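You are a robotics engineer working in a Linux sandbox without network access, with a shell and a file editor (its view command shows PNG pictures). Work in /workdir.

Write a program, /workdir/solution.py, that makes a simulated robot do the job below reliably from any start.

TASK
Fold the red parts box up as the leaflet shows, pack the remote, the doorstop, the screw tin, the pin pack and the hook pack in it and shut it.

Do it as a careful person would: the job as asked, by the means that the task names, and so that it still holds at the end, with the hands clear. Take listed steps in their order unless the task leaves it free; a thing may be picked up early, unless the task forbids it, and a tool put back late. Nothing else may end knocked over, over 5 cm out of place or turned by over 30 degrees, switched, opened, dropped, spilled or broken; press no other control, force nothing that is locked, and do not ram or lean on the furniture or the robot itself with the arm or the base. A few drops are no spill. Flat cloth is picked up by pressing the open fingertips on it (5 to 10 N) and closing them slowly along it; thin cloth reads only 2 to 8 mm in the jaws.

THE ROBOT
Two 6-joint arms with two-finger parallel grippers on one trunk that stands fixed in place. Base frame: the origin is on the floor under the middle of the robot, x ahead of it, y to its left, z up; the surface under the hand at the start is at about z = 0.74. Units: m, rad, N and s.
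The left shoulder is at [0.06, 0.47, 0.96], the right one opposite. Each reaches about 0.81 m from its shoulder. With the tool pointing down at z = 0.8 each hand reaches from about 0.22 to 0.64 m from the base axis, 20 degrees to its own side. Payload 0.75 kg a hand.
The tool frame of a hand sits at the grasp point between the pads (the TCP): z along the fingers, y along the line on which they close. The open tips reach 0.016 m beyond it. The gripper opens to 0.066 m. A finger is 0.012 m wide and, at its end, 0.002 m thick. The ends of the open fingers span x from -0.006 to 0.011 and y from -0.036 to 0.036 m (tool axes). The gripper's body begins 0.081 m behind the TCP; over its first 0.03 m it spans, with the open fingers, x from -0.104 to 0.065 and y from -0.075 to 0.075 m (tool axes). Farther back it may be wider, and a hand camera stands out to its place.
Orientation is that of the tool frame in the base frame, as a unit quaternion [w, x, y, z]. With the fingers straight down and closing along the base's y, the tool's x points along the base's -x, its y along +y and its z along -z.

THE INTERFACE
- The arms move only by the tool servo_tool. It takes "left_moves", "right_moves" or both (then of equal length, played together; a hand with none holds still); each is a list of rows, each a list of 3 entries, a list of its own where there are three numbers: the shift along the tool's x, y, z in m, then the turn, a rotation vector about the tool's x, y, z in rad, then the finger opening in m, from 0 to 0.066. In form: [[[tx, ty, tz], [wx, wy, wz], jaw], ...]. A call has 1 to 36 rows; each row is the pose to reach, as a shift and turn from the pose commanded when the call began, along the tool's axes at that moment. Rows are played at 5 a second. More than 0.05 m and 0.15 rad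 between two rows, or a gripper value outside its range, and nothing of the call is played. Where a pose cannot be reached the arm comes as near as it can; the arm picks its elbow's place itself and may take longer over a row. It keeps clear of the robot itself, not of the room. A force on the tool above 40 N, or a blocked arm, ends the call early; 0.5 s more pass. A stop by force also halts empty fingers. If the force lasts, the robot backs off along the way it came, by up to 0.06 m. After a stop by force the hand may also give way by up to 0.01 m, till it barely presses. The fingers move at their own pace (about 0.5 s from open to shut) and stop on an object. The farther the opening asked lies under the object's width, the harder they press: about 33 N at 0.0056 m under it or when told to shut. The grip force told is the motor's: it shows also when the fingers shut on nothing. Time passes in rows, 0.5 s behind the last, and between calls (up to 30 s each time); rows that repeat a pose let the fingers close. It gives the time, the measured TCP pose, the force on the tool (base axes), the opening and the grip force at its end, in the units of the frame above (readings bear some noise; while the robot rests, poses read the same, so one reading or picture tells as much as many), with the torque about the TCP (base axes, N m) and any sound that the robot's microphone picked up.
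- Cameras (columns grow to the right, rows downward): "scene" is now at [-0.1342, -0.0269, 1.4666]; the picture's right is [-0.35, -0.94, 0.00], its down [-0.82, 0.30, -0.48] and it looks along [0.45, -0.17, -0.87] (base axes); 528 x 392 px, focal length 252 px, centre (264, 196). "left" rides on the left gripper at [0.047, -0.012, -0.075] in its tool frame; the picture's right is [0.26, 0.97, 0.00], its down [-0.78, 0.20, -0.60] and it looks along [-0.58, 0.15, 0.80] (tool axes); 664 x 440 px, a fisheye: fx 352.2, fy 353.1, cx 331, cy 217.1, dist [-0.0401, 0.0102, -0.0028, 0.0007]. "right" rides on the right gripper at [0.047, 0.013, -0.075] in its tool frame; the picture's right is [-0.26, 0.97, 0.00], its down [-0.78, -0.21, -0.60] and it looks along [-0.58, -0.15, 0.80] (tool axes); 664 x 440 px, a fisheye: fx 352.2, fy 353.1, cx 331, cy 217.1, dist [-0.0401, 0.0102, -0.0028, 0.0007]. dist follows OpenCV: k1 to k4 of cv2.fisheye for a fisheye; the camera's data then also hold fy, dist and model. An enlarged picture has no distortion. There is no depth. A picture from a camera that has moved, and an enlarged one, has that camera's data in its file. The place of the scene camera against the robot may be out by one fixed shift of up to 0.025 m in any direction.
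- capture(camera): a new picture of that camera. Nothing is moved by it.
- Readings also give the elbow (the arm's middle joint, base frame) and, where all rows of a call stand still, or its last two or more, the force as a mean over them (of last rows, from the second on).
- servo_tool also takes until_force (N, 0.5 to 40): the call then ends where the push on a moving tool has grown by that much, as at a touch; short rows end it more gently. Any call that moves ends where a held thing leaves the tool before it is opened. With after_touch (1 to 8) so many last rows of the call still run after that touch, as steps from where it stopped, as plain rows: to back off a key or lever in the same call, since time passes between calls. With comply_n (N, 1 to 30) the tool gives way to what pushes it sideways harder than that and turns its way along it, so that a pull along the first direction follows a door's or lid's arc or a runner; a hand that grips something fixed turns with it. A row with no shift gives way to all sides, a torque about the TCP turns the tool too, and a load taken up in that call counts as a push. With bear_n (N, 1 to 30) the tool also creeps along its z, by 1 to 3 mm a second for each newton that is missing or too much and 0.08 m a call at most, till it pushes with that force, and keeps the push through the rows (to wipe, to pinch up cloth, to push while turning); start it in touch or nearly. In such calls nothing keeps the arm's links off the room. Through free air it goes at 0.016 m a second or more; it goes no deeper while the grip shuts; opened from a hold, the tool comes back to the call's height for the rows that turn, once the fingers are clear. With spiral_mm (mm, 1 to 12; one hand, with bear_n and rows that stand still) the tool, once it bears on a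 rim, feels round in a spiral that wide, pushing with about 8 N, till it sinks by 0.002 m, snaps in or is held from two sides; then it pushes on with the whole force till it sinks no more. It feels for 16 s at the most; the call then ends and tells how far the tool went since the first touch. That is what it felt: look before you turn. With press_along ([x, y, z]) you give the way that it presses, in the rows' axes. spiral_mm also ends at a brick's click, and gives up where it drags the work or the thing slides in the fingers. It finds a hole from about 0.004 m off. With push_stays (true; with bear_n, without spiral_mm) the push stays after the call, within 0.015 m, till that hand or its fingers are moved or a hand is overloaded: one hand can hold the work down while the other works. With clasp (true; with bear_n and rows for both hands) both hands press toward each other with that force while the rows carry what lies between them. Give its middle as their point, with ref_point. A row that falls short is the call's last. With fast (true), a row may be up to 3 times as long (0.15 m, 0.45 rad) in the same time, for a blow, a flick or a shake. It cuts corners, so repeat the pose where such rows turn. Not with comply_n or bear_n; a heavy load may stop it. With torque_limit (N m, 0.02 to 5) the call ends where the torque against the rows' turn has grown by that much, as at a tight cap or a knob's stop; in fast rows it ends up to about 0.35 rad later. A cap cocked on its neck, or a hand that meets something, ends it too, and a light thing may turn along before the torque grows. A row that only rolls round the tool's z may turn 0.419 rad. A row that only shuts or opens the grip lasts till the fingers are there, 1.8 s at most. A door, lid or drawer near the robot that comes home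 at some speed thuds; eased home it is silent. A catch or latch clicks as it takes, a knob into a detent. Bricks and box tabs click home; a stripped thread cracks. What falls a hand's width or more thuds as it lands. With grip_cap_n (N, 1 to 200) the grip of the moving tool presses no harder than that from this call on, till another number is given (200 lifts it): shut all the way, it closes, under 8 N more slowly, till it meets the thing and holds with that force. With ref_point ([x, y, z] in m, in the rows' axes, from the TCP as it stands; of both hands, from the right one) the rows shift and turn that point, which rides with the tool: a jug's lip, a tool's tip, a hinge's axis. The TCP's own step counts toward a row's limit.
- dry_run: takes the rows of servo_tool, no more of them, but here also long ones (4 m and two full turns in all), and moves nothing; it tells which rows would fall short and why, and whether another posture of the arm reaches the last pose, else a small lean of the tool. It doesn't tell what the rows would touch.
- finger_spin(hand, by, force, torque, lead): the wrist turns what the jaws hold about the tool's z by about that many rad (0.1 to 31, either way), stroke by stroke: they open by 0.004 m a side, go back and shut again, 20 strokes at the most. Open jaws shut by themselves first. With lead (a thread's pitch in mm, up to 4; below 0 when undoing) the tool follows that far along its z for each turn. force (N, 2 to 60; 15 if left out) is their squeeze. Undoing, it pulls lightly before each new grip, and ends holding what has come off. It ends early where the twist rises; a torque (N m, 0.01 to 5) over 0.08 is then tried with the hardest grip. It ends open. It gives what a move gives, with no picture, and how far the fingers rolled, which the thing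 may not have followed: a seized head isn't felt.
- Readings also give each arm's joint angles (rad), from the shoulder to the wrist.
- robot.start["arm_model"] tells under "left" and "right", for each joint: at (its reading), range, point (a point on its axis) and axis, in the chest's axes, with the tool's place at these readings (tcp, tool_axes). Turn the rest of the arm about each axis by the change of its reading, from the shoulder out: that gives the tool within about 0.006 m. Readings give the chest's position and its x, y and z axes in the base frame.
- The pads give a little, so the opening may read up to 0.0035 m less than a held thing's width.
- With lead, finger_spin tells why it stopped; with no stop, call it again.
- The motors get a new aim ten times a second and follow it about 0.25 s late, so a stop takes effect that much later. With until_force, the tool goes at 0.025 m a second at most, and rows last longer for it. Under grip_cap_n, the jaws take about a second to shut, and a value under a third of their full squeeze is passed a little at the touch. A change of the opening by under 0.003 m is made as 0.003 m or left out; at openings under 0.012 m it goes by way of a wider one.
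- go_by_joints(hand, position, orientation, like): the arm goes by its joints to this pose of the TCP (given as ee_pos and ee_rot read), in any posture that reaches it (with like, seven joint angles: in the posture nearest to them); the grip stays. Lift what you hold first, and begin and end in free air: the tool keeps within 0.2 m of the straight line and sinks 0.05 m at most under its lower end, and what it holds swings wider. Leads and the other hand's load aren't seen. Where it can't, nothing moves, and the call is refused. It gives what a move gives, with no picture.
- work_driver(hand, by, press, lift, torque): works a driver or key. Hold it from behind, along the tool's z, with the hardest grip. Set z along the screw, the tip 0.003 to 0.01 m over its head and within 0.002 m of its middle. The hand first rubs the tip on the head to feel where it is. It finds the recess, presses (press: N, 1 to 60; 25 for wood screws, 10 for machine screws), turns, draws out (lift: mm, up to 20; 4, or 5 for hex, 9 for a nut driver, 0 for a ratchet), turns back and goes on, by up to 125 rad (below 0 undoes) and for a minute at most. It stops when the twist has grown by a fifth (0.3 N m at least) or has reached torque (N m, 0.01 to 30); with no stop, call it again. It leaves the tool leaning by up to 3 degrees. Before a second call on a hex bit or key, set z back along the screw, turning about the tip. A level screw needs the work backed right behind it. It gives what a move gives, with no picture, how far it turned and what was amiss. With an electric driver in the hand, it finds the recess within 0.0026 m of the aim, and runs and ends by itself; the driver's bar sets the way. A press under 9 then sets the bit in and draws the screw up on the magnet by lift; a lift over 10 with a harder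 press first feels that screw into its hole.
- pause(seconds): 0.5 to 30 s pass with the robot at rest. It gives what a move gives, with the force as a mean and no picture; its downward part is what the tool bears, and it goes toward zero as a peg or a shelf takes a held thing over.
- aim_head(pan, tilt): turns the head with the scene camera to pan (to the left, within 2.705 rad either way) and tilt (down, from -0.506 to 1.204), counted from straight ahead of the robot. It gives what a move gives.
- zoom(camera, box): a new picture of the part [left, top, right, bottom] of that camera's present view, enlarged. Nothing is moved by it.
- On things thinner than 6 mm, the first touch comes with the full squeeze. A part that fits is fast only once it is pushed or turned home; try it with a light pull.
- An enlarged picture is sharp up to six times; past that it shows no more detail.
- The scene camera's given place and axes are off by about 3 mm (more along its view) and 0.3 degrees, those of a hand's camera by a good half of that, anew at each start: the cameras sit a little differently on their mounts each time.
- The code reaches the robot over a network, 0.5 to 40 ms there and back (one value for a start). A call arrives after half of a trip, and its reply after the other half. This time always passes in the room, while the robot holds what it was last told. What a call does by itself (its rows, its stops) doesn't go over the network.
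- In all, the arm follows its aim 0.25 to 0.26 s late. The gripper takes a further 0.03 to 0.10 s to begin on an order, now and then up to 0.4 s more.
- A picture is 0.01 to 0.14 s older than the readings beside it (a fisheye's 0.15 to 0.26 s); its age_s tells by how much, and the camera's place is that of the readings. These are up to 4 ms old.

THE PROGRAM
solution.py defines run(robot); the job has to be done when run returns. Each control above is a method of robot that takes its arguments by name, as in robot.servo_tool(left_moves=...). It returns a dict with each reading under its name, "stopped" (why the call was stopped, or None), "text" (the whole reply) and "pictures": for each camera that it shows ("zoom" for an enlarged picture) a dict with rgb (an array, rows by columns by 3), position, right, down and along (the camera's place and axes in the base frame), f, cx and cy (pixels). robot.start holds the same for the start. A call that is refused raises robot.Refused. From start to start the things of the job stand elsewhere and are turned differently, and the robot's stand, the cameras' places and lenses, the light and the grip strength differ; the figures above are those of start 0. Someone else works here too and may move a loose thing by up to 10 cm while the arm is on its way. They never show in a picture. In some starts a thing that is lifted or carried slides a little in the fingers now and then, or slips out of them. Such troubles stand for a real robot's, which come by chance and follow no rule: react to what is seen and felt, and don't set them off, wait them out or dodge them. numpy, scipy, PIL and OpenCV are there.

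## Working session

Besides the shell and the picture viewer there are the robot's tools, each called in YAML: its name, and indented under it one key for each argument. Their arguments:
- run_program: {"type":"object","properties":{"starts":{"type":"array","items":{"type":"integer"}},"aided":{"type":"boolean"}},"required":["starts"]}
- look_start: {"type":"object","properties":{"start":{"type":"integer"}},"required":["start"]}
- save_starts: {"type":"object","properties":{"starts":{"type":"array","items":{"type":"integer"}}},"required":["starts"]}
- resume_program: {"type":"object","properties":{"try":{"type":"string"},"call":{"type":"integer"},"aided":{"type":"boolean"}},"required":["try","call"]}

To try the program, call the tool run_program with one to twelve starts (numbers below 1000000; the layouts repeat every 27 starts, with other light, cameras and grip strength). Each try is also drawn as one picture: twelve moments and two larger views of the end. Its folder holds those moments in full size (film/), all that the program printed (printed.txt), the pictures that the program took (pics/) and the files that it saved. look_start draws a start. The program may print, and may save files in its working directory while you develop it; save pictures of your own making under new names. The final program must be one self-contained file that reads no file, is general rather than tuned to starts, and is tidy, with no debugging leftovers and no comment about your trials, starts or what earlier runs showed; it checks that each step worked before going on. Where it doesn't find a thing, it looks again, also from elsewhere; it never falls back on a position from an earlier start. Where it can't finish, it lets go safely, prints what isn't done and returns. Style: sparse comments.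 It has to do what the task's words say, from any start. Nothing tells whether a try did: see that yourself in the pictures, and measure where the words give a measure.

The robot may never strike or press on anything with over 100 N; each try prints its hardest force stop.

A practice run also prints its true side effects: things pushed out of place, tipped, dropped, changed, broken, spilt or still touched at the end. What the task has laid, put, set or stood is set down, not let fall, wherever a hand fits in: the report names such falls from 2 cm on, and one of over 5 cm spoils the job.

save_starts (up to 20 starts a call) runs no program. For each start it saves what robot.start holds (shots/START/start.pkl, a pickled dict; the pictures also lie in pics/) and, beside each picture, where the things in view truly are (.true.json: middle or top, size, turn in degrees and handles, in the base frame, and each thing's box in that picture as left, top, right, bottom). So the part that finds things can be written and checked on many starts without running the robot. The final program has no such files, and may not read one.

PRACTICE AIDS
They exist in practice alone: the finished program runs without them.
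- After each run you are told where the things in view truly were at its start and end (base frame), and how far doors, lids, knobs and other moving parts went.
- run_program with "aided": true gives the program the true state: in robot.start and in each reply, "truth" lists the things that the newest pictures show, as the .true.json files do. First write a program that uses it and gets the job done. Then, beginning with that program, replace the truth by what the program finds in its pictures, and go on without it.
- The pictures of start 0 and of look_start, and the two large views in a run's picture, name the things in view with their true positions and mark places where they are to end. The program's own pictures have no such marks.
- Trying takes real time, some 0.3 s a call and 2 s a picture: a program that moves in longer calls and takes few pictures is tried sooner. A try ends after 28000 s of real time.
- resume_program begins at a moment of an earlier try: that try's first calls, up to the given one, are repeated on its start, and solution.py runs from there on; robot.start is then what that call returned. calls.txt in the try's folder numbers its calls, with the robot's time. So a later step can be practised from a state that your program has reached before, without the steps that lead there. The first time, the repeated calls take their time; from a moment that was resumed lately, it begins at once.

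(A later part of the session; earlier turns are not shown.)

```bash
cd /workdir; cat src/44_items.py src/50_fold.py src/60_front.py
```

```text
# Length, width and height; a thing's frame lies under its middle, with x along its length.
SIZES = {'remote': (0.14, 0.04, 0.019), 'doorstop': (0.09, 0.036, 0.022), 'screw tin': (0.05, 0.05, 0.021),
         'pin pack': (0.06, 0.04, 0.02), 'hook pack': (0.066, 0.042, 0.021)}
HUES = {'doorstop': (13, 35), 'pin pack': (37, 68), 'hook pack': (85, 170)}
ROUNDING = {'remote': 0.003, 'hook pack': 0.002}
CLEAR_ENOUGH = {'remote': 0.75, 'doorstop': 0.62, 'screw tin': 0.8, 'pin pack': 0.5, 'hook pack': 0.58}
SHELF = np.array([[x, y, TABLE] for x in (0.22, 0.78) for y in (-0.18, 0.42)])


def ring(radius, z, n=24):
    a = np.linspace(0, 2 * np.pi, n, endpoint=False)
    return np.c_[radius * np.cos(a), radius * np.sin(a), np.full(n, z)]


def corners_of(name):
    """The corners of what shows in a thing's own colour."""
    length, width, height = SIZES[name]
    if name == 'screw tin':
        return ring(width / 2 - 0.0005, height)
    profile = [(-0.5, 0), (-0.5, 1), (0.5, 1), (0.5, 0)]
    if name == 'doorstop':
        profile[1:2] = [(-0.5, 0.1), (0.3, 1)]
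    V = np.array([[x * length, y * width, z * height] for x, z in profile for y in (-0.5, 0.5)])
    inward = np.sign([0, 0, height / 2] - V) * ROUNDING.get(name, 0)
    return np.concatenate([V + inward * (1 - keep) for keep in np.eye(3)])


def balanced(view):
    """The picture with the table as plain white, and its hue and saturation."""
    rgb = cv2.GaussianBlur(view.rgb.astype(np.float32), (0, 0), 0.7) + 3
    grey = (np.ptp(rgb, axis=2) < 0.33 * rgb.max(2))
    grey &= rgb.sum(2) >= 0.7 * np.percentile(rgb.sum(2)[grey], 85)
    rgb /= np.median(rgb[grey], axis=0)
    return rgb, *np.moveaxis(cv2.cvtColor(rgb, cv2.COLOR_RGB2HSV), 2, 0)[:2]


def likeness(view, name):
    """A picture that rises by one or more where the thing's colour begins."""
    rgb, hue, saturation = balanced(view)
    if name in HUES:
        return np.clip((saturation - 0.1) / 0.12, 0, 1) * (hue > HUES[name][0]) * (hue < HUES[name][1])
    if name == 'remote':
        return np.clip(-np.log(rgb.max(2)) / 0.4, 0, None) * np.clip((0.55 - saturation) / 0.15, 0, 1)
    return np.clip(np.log(rgb.min(2)) / 0.1 + 1, -4, None)


def silhouette(name, M, eye, n=48):
    """Points round a thing as the eye sees it, and the level ways out from them. The red card tints the packs' sides."""
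    V = apply(M, corners_of(name))
    V = V[V[:, 2] > TABLE + 0.012] if 'pack' in name and M[2, 3] > TABLE + CARD / 2 else V
    flat = (V - eye)[:, :2] / (eye[2] - V[:, 2:])
    hull = cv2.convexHull(flat.astype(np.float32), returnPoints=False)[:, 0]
    a, b = hull, np.roll(hull, -1)
    side = flat[b] - flat[a]
    ends = np.cumsum(norm(side, axis=1))
    s = (np.arange(n) + 0.5) * ends[-1] / n
    k = np.searchsorted(ends, s)
    length = norm(side[k], axis=1, keepdims=True)
    return V[b[k]] + (V[a[k]] - V[b[k]]) * (ends[k] - s)[:, None] / length, np.cross(np.c_[side[k] / length, s * 0], EZ)


def match_thing(view, image, name, places, yaws, depths):
    """For each place: how well the thing's outline shows there, and at which yaw."""
    scores, middle = [], places.mean(0)
    for yaw in yaws:
        X, out = silhouette(name, pose(middle, rotvec([0, 0, yaw])), view.M[:3, 3])
        X = X + (places - middle)[:, None]
        steps = [sample(image, view.project(X - d * out)) - sample(image, view.project(X + d * out)) for d in depths]
        scores.append(np.clip(steps, -0.3, 1).mean((0, 2)))
    return np.max(scores, 0), np.asarray(yaws)[np.argmax(scores, 0)]


def yaw_steps(name):
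    return np.radians(np.arange(0, {'screw tin': 1, 'doorstop': 360}.get(name, 180), 10))


def square(middle, span, step):
    return middle + np.mgrid[-span:span + 1e-6:step, -span:span + 1e-6:step, :1].reshape(3, -1).T


def fit_thing(view, name, M, span, yaws):
    """The thing's pose within span of M, and the share of its outline that shows."""
    image, p = likeness(view, name), M[:3, 3]
    for span, step, depths, twist in ((span, 0.003, [0.004], 5), (0.004, 0.001, [0.001, 0.002, 0.003], 1.5),
                                      (0.001, 0.0005, [0.001, 0.002, 0.003], 0)):
        places = square(p, span, step)
        scores, found = match_thing(view, image, name, places, yaws, depths)
        p, yaw = places[scores.argmax()], found[scores.argmax()]
        yaws = yaw + np.radians(twist / 2) * np.arange(-2, 3)[:1 if name == 'screw tin' else 5]
    return pose(p, rotvec([0, 0, yaw])), match_thing(view, image, name, p[None], [yaw], [0.003])[0][0]


def thing_guesses(view, name, region):
    """The likeliest poses of a thing within a level rectangle."""
    image = likeness(view, name)
    places = table_grid(0.004, region[0, 2], *np.c_[region.min(0), region.max(0)][:2]).reshape(-1, 3)
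    around = [view.project(places + step + EZ * SIZES[name][2] * 0.8) for step in ring(0.015, 0, 8)]
    places = places[(sample(image, np.array(around)) > 0.7).mean(0) > 0.2]
    if not len(places):
        return
    scores, yaws = match_thing(view, image, name, places, yaw_steps(name), [0.004])
    for _ in range(3):
        k = scores.argmax()
        if scores[k] > 0.35:
            yield pose(places[k], rotvec([0, 0, yaws[k]]))
        scores[norm(places - places[k], axis=1) < 0.04] = 0


def on_card(box, p):
    return panel_at(apply(inv(box.B), p)[:2]) in [NAMES.index(name) for name in ('floor', 'back', 'lid')]


def find_thing(rig, box, name, views, last=None):
    """The pose of a thing, if a close look confirms it where it was last or where one of the views suggests."""
    def guesses():
        yield from [last] if last is not None else []
        for view, region in views:
            yield from sorted(thing_guesses(view, name, region), key=lambda M: -fit_thing(view, name, M, 0.003, [yaw_of(M)])[1])

    best = (CLEAR_ENOUGH[name], None)
    for guess in guesses():
        guess = pose([*guess[:2, 3], TABLE + CARD * on_card(box, guess[:3, 3])], guess[:3, :3])
        view = rig.zoom(apply(guess, corners_of(name)), 8)
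        M, score = fit_thing(view, name, guess, 0.009, yaw_steps(name))
        best = max(best, (score, M), key=lambda o: o[0])
        if score > 0.87:
            break
    print('   found', name, round(best[0], 2), None if best[1] is None else (np.round(best[1][:3, 3], 3), round(np.degrees(yaw_of(best[1])))))  # dbg
    return best[1]


WIDE = OPEN + GAP
HOVER = 0.12
PRESS, FIRM = 21, 26
# Angle to which a crease is folded, and where it then comes to rest.
FOLDED, RESTS = [12, 30, 60, 75, 135, 150, 180], [0, 10, 25, 35, 76, 87, 110]
LENGTH = {'near': WALL, 'far': WALL, 'inner': INNER_END - INNER, 'near wing': WING_END - WING, 'far wing': WING_END - WING,
          'flap': FLAP_END - FLAP}


class Section:
    """A panel's cross-section in its crease's frame, as its fold's angle changes."""

    def __init__(self, box, name):
        rim = [(RIM - FRONT, 0), (INNER - RIM, box.angle['top']), (0.003, box.angle['top'] + box.angle['inner'])]
        self.links = rim if name == 'front' else [(LENGTH[name], 0)]

    def least_lean(self, angle, inset):
        """The lean at which the inner finger clears the inner wall, which rides on the front wall."""
        if len(self.links) == 1:
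            return 0
        a = angle + self.links[-1][1]
        y, z = self(angle)[1] + (INNER_END - INNER) * np.array([cosd(a), sind(a)])
        return np.degrees(np.arctan2(0.006 - y - inset, z)) - 5

    def __call__(self, angle):
        """Its outer face, and the corner that a finger's pad takes hold of."""
        p, outer = np.zeros(2), []
        for length, more in self.links:
            a = angle + more
            way, off = np.array([cosd(a), sind(a)]), CARD / 2 * np.array([sind(a), -cosd(a)])
            outer += [p + off + way * t for t in np.linspace(0, length, int(length / 0.0005))]
            p = p + way * length
        return np.array(outer), outer[-1] if len(self.links) > 1 else p - off


def tip_height(lean):
    return CARD / 2 + 0.002 * max(sind(lean), 0)


def in_hand(points, inset, lean):
    """Across and up the fingers, from the tip that stands on the parent panel."""
    p = points - [-inset, tip_height(lean)]
    return p @ [cosd(lean), sind(lean)], p @ [-sind(lean), cosd(lean)]


def gap_for(section, angle, inset, lean):
    outer, end = section(angle)
    across, up = in_hand(np.r_[outer, [end]], inset, lean)
    return np.max((across - up * PAD_SLOPE)[up > min(0, up.max() - 1e-4)])


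def rolling_way(section, rest, inset, tilt, most=36):
    """(angle, lean, gap) while the panel's edge sticks to the outer finger and the hand rolls."""
    angles = np.arange(rest, 110, 0.5)
    ends = np.array([section(a)[1] for a in angles])
    bite = in_hand(ends[0], inset, tilt)[1]
    way = [(angles[abs(in_hand(ends, inset, lean)[1] - bite).argmin()], lean) for lean in np.linspace(tilt, most, 14)]
    return [(angle, lean, gap_for(section, angle, inset, lean)) for angle, lean in way]


def sliding_way(section, rest, inset, target, most=40):
    """(angle, lean, gap) while the closing outer finger pushes the panel over."""
    radius, lean, way = min(0.8 * inset, 0.03), 0, []
    for angle in np.linspace(rest, target, int(abs(target - rest) / 5) + 2):
        if way and angle > 55:
            lean = min(np.degrees(np.arctan2(radius * sind(angle), inset + radius * cosd(angle))), lean + 4.5, most)
        lean = max(lean, section.least_lean(angle, inset)) if way else 0
        across, up = in_hand(section(angle)[1], inset, lean)
        if way and across + up * PAD_SLOPE < 0.002:
            break
        way.append((angle, lean, gap_for(section, angle, inset, lean)))
    return way


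def stand(C, inset, lean, gap, rise, flip, side=0):
    """The hand with one fingertip at inset inside the crease C."""
    R = turn(EX, lean) @ turn(EY, side) @ axes(-EZ, flip * EY)
    return C @ pose([0, -inset, tip_height(lean) + rise] - R @ [0.003, -flip * gap / 2, TIP], R)


def tips_at(p, R):
    return pose(p - R @ [0.003, 0, TIP], R)


def lifted(M, height):
    return pose([0, 0, height]) @ M


def pushing(M, point, force):
    return np.r_[force, np.cross(point - M[:3, 3], force)]


def easiest(arm, *groups):
    """Of (choice, way of poses) pairs, the choice that the arm follows best, with its first joints.
    A later group counts only where the earlier ones are hard to follow."""
    best = (-np.inf,)
    for options in groups:
        best = max([best] + [(*arm.posture(way)[::-1], choice) for choice, way in options], key=lambda o: o[0])
        if best[0] > 0.1:
            break
    if best[0] < 0:
        raise Stopped('a place is out of reach')
    return best[2], best[1]


def withdraw(rig, arm, jaw=OPEN):
    """Open where the hand stands and leave along the fingers."""
    here = arm.goal
    rig.move(arm, [(here, jaw)] * 3, grip_cap_n=200)
    out = here @ pose([0, 0, -0.06])
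    rig.move(arm, [out, lifted(out, max(TABLE + HOVER + TIP - out[2, 3], 0))], step=0.02)


def arrive(rig, arm, box, M, q):
    """Travel to M and make sure that the box is still where it was."""
    rig.travel(arm, M, q)
    now = box.but(box.B, {})
    locate(rig, now, held=NAMES)
    if norm((now.B @ inv(box.B) @ M - M)[:3, 3]) > 0.004 or abs(wrap(yaw_of(now.B) - yaw_of(box.B))) > 0.035:
        box.B = now.B
        raise Stopped('the box has moved')


def pry(rig, box, name, target, hold=0, tilt=-2.5, along=0, hand_over=None):
    """One fingertip stands inside the crease while the other finger takes the panel's edge up and over.
    Returns which way round the hand stood, or None if the panel has not got to its target."""
    arm, section, rest, press = rig.right, Section(box, name), box.angle[name], PRESS
    reach, height = section(rest - 8 * (name != 'front' and 30 < rest < 56))[0][:, 0].max(), section(rest)[0][:, 1].max()
    slack, clear = (0.001, 0.055) if name == 'front' else (0.0055, 0.008)
    inset = min(WIDE - slack - reach, 0.05)
    C, tilt = box.crease(name) @ pose([along, 0, 0]), tilt if rest < 4 else -1
    (flip, swerve), q = easiest(arm, *[[((flip, swerve), [stand(C, inset, 0, WIDE, HOVER, flip)] + [
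        stand(C, inset, lean, 0.05, 0, flip, swerve * max(lean, 0)) for lean in (-5, 15, 23, 31, 40)])
        for flip in (1, -1) for swerve in {amount, -amount}] for amount in (0, 0.35, 0.5)])
    print('flip', flip, swerve)  # dbg
    more_press = 0

    def pressing(lean, gap, under=0., force=None):
        side = swerve * max(lean, 0)
        M = stand(C, inset, lean, min(gap, WIDE), 0.004 * abs(sind(side)), flip, side)
        force = (force or press) + more_press
        return M, gap - GAP - under, pushing(M, apply(C, [0, -inset, 0]), -force * EZ - 2 * C[:3, 1])

    def roll(way, under, force=None, **options):
        rig.move(arm, [pressing(lean, gap, under, force) for _, lean, gap in way], step=0.008, **options)

    outside = inset - (0.0055 - slack) * 1.5
    arrive(rig, arm, box, stand(C, outside, 0, WIDE, HOVER, flip), q)
    rig.move(arm, [(stand(C, outside, tilt, WIDE, rise, flip), OPEN) for rise in (height + clear, 0.008)], step=0.02,
             grip_cap_n=200)
    rig.settle(arm)
    try:
        rig.move(arm, [stand(C, inset, tilt, WIDE, 0.004, flip), pressing(tilt, WIDE, 0, 18)], step=0.004)
        S(rig, arm, C, 'touch', flip)  # dbg
        more_press = np.clip(25 - arm.force[2], -8, 0)
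        for rolls in itertools.count():
            if rest > (33 if name == 'front' else 52):
                break
            gap, press = gap_for(section, rest, inset, tilt), PRESS
            rig.move(arm, [pressing(tilt, gap, gap - gap_for(section, 55, inset, tilt))] * 5, grip_cap_n=12 if rest < 10 else 9)
            S(rig, arm, C, f'pinch {tilt:.1f} {rest:.0f} {gap - GAP:.4f}', flip)  # dbg
            if arm.width + GAP < gap_for(section, 42, inset, tilt) and rest > 15:
                rest = 50
                break
            if rolls == 2:
                raise Stopped('the edge sticks')
            press += np.clip(FIRM - arm.force[2], 0, 14 if rest < 10 else 9)
            if rest < 4:
                more = np.clip(arm.width + GAP - gap, 0.001 - inset, 0.006)
                C, inset = C @ pose([0, more, 0]), inset + more
            way = rolling_way(section, rest, inset, tilt)
            roll(way[:1] * 2 + way, 0.008)
            S(rig, arm, C, 'want %.0f/%.0f/%.4f' % (*way[-1][:2], way[-1][2] - GAP), flip)  # dbg
            slipped = arm.squeeze < 2
            roll([(0, lean, gap + 0.005) for _, lean, gap in way[:1:-3]] + [(0, -1, WIDE)], 0, 15, twist=0.12)
            if slipped and rest < 12:
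                raise Stopped('the edge slipped')
            rest, tilt = min(np.interp(way[-1][0] - 3, FOLDED, RESTS), 40), -1
        way = sliding_way(section, rest, inset, target)
        roll(way + way[-1:], 0.001, PRESS, grip_cap_n=12)
        if hold:
            rig.pause(hold)
        S(rig, arm, C, 'want %.0f/%.0f/%.4f' % (*way[-1][:2], way[-1][2] - GAP), flip)  # dbg
        if hand_over:
            hand_over()
            rig.move(arm, [(stand(C, inset, way[-1][1], WIDE, 0.002, flip), OPEN)] * 2
                     + [stand(C, 0.061, 0, WIDE, rise, flip) for rise in (0.004, 0.072)], grip_cap_n=200)
            return flip
        back = [(0, lean, gap + 0.005) for angle, lean, gap in way[::-2] if angle > way[-1][0] / 2]
        roll(way[-1:] + back + [(0, 5, back[-1][2] + 0.005)], 0, 9, twist=0.12, grip_cap_n=200)
        rig.move(arm, [stand(C, inset, 0, arm.jaw + GAP, rise, flip) for rise in (0.004, HOVER)], step=0.025)
    except Stopped as why:
        print('   pry stopped:', why)  # dbg
        withdraw(rig, arm)
        if hand_over:
            raise
        return None
    S(rig, arm, C, 'left', flip)  # dbg
    return flip


def wall_grip(box, name, along, flip, bite=0.025):
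    """The hand on a wall, from above, holding it about upright."""
    C, angle = box.crease(name), max(box.angle[name], 82)
    up = C[:3, :3] @ [0, cosd(angle), sind(angle)]
    return tips_at(apply(C, [along, -0.0034 * (name == 'front'), 0]) + up * (WALL - bite), axes(-up, flip * C[:3, 1]))


def slide_way(box, M, B):
    """The hand at M takes the box to B, turning it as far from the other things as the way allows."""
    half = between(box.B, B, 1, 9, 2)[0]
    half[1, 3] = min(box.B[1, 3], B[1, 3])
    return [M, half @ inv(box.B) @ M, B @ inv(box.B) @ M]


def shift_box(rig, box, B):
    """Slide the box to B by a standing wall, or else by pressing on its floor."""
    arm, walls = rig.right, [name for name in ('near', 'far') if box.angle[name] > 48] + ['front'] * ('front' in box.fixed)
    grips = [(wall_grip(box, name, 0, flip), max(WALL * cosd(box.angle[name]) - 0.008, 0) * box.crease(name)[:3, 1])
             for name in walls for flip in (1, -1)]
    if not walls:
        B = pose(B[:3, 3], box.B[:3, :3])
        grips = [(tips_at(apply(box.B, [0, -0.06, CARD]), turn(EZ, spin) @ DOWN), np.zeros(3)) for spin in (0, 90, 180, 270)]
    ways = [(slide_way(box, M, B), slant) for M, slant in grips]
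    (way, slant), q = easiest(arm, [((way, slant), [way[0] @ pose([0, 0, -0.09])] + way) for way, slant in ways])
    first, jaw = pose(0.6 * slant) @ way[0], min(0.04 + norm(slant), OPEN)
    arrive(rig, arm, box, lifted(first @ pose([0, 0, -0.05]), 0.05), q)
    rig.move(arm, [(first @ pose([0, 0, -0.04]), jaw), first], grip_cap_n=200)
    if walls:
        rig.move(arm, [(way[0], 0)] * 6, grip_cap_n=18)
        rig.move(arm, [lifted(M, 0.002) for M in way] + way[-1:], step=0.008, twist=0.04)
        rig.settle(arm, 0.004, 1)
        rig.move(arm, [(pose(0.6 * B[:3, :3] @ box.B[:3, :3].T @ slant) @ way[-1], jaw - 0.01)], step=0.004, grip_cap_n=200)
    else:
        pull = 3 * unit(B[:3, 3] - box.B[:3, 3])
        rig.move(arm, [(M, jaw, pushing(M, M[:3, 3], pull * (k > 0) - 8 * EZ)) for k, M in enumerate(way)], step=0.008)
    withdraw(rig, arm, jaw - 0.01)
    box.B = B


def hold_down(rig, box, x):
    """Press the left fingertips on the flat inner wall."""
    arm, p = rig.left, apply(box.B, [x, 0.185, CARD])
    for tilt in (15, 25, 33, 40):
        ways = [[tips_at(p + EZ * rise, leaning(arm, p, tilt, spin)) for rise in (0.1, -0.02, 0)] for spin in (90, -90)]
        (q, ease), way = max(((arm.posture(way), way) for way in ways), key=lambda o: o[0][1] > 0.03)
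        if ease > 0.03:
            break
    arrive(rig, arm, box, way[0], q)
    rig.move(arm, [(lifted(way[2], 0.01), 0.003), (way[2], 0.003, pushing(way[2], p, -13 * EZ))], grip_cap_n=200)


def lift_off(rig, arm, height=0.1):
    rig.move(arm, [arm.goal, lifted(arm.goal, height)], step=0.025)


def ear_grip(box, name, angle, flip, bite=0.015, radius=0.035):
    """The hand on an ear from above, holding its wall about upright."""
    wall, held = PANELS[name][0], Box(box.B)
    held.angle[wall] = np.interp(angle, [0, 60], [90, 85])
    C, up = held.crease(name), held.frames()[wall][:3, :3] @ PANELS[wall][2]
    way, normal = C[:3, :3] @ [0, cosd(angle), sind(angle)], C[:3, :3] @ [0, -sind(angle), cosd(angle)]
    return tips_at(C[:3, 3] + up * (0.0247 - bite) + way * radius, axes(-up, flip * normal))


def fold_ear(rig, box, name, target):
    """Take a standing ear from above and turn it about its crease."""
    arm, rest = rig.right, box.angle[name]
    angles = np.linspace(rest, target, int((target - rest) / 6) + 2)
    ways = [[ear_grip(box, name, a, flip) for a in angles] for flip in (1, -1)]
    way, q = easiest(arm, [(way, [lifted(way[0], HOVER)] + way[::5] + way[-1:]) for way in ways])
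    rig.travel(arm, lifted(way[0], 0.08), q)
    rig.move(arm, [(way[0] @ pose([0, 0, -0.03]), 0.05), way[0]], grip_cap_n=200)
    rig.move(arm, [(way[0], 0)] * 5, grip_cap_n=20)
    print('   grip', arm.width, arm.force, tstr(rig.reply), 'D405', inv(box.B)[:3, :3] @ -way[0][:3, 0])  # dbg
    back = [M for M, a in zip(way, angles) if a > np.interp(target, FOLDED, RESTS)][::-1]
    rig.move(arm, way + way[-1:] * 20 + back, twist=0.12)
    withdraw(rig, arm, 0.025)


ROLLED = {'front': 90, 'top': 80, 'inner': 100, 'near front ear': 90, 'far front ear': 90}


def straddle(C, y, z, gap, flip, lean=0, side=0):
    """The hand across the crease C, its inner fingertip at (y, z) in the crease's frame."""
    return stand(C, -y, lean, gap, z - tip_height(lean), flip, side)


def rolled(angle):
    """Where the inner fingertip is and how far the jaws are open when the inner wall points this way."""
    top = np.interp(angle, [233, 257, 270], [0, 45, 65])
    hinge = np.array([0, RIM - FRONT]) + (INNER - RIM) * np.array([-sind(top), cosd(top)])
    tip = hinge + 0.042 * np.array([cosd(angle), sind(angle)]) + CARD / 2 * np.array([sind(angle), -cosd(angle)])
    across, up = [CARD / 2, RIM - FRONT + (INNER - RIM) * (top < 20)] - tip
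    return *tip, max(across - up * PAD_SLOPE, 0.008)


def roll_front(rig, box):
    """The left hand keeps the raised front wall up while the right one regrips, rolls the inner wall in and pinches."""
    left, right = rig.arms
    C = box.crease('front')
    near, far = C @ pose([-0.075, 0, 0]), C @ pose([0.05, 0, 0])
    ways = [[straddle(near, -0.022, z, 0.042, flip, -42, -15) for z in (0.15, 0.075, 0.044)] for flip in (1, -1)]
    (above, over, down), q = easiest(left, [(way, way) for way in ways])
    away = pose(C[:3, :3] @ [-0.03, 0.08, 0.02]) @ above
    rig.travel(left, away, q)

    def hand_over():
        rig.move(left, [(pose(C[:3, :3] @ [0, 0.03, 0.03]) @ over, 0.04), over], grip_cap_n=200)
        rig.settle(left)
        rig.move(left, [down], step=0.005)
    flip = pry(rig, box, 'front', 87, along=0.05, hand_over=hand_over)
    y, z, gap = rolled(212)
    rig.move(right, [straddle(far, y - 0.002, height, WIDE, flip) for height in (0.072, 0.052)], step=0.01)
    rig.move(right, [(straddle(far, y - 0.002, 0.048, gap + 0.004, flip), gap + GAP),
                     (straddle(far, y, z, gap, flip), gap - GAP)], step=0.004)
    rig.move(left, [(left.goal, 0.05), left.goal @ pose([0, 0, -0.08]), away, pose([0, 0.1, 0.03]) @ away], step=0.02)
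    way = [(straddle(far, y, z, gap, flip), gap - GAP) for y, z, gap in map(rolled, range(220, 271, 10))]
    rig.move(right, [row for row in way for _ in range(3)] + [(way[-1][0], 0)] * 4, step=0.004)


def press_home(rig, box, B):
    """The right hand takes the box to B by the pinched wall; the left one presses on its rim till both tabs click."""
    left, right = rig.arms
    way = slide_way(box, right.where(), B)
    rig.move(right, [lifted(M, 0.002) for M in way] + way[-1:], step=0.008, twist=0.04)
    M = right.where()
    box.B, box.angle = B, {**box.angle, **ROLLED}
    rig.move(right, [(M, 0, pushing(M, M[:3, 3], -20 * EZ))] * 4, grip_cap_n=10)
    locate(rig, box, held=ROLLED)
    C, before = box.crease('front'), rig.clicks
    for inward in (0.006, 0.004, 0.008):
        p = apply(C, [-0.08, -inward, 0.058])
        ways = [[tips_at(p + step, C[:3, :3] @ turn(EX, -tilt) @ turn(EY, -15) @ axes(-EZ, -EX))
                 for step in ([0, 0.1, 0.08], 0.025 * EZ, -0.04 * EZ, 0 * EZ)] for tilt in range(2, 13, 2)]
        away, above, _, down = way = next((way for way in ways if left.posture(way)[1] > 0.05), ways[-1])
        rig.travel(left, away, left.posture(way)[0])
        rig.move(left, [(above, 0.003)] + [lifted(down, 0.006)] * 3, grip_cap_n=200)
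        rig.settle(left)
        try:
            for force in (15, 22, 28, 34, 40, 46):
                rig.move(left, [(down, 0.003, pushing(down, p, -force * EZ))] * 5)
                show(rig, left, f'{force}', C);print(tstr(rig.reply))  # dbg
                if rig.clicks >= before + 2:
                    break
        except Stopped:
            pass
        rig.move(left, [above, away], step=0.025)
        if rig.clicks >= before + 2:
            break
    park(rig, left)
    withdraw(rig, right, 0.03)
    return rig.clicks - before
```

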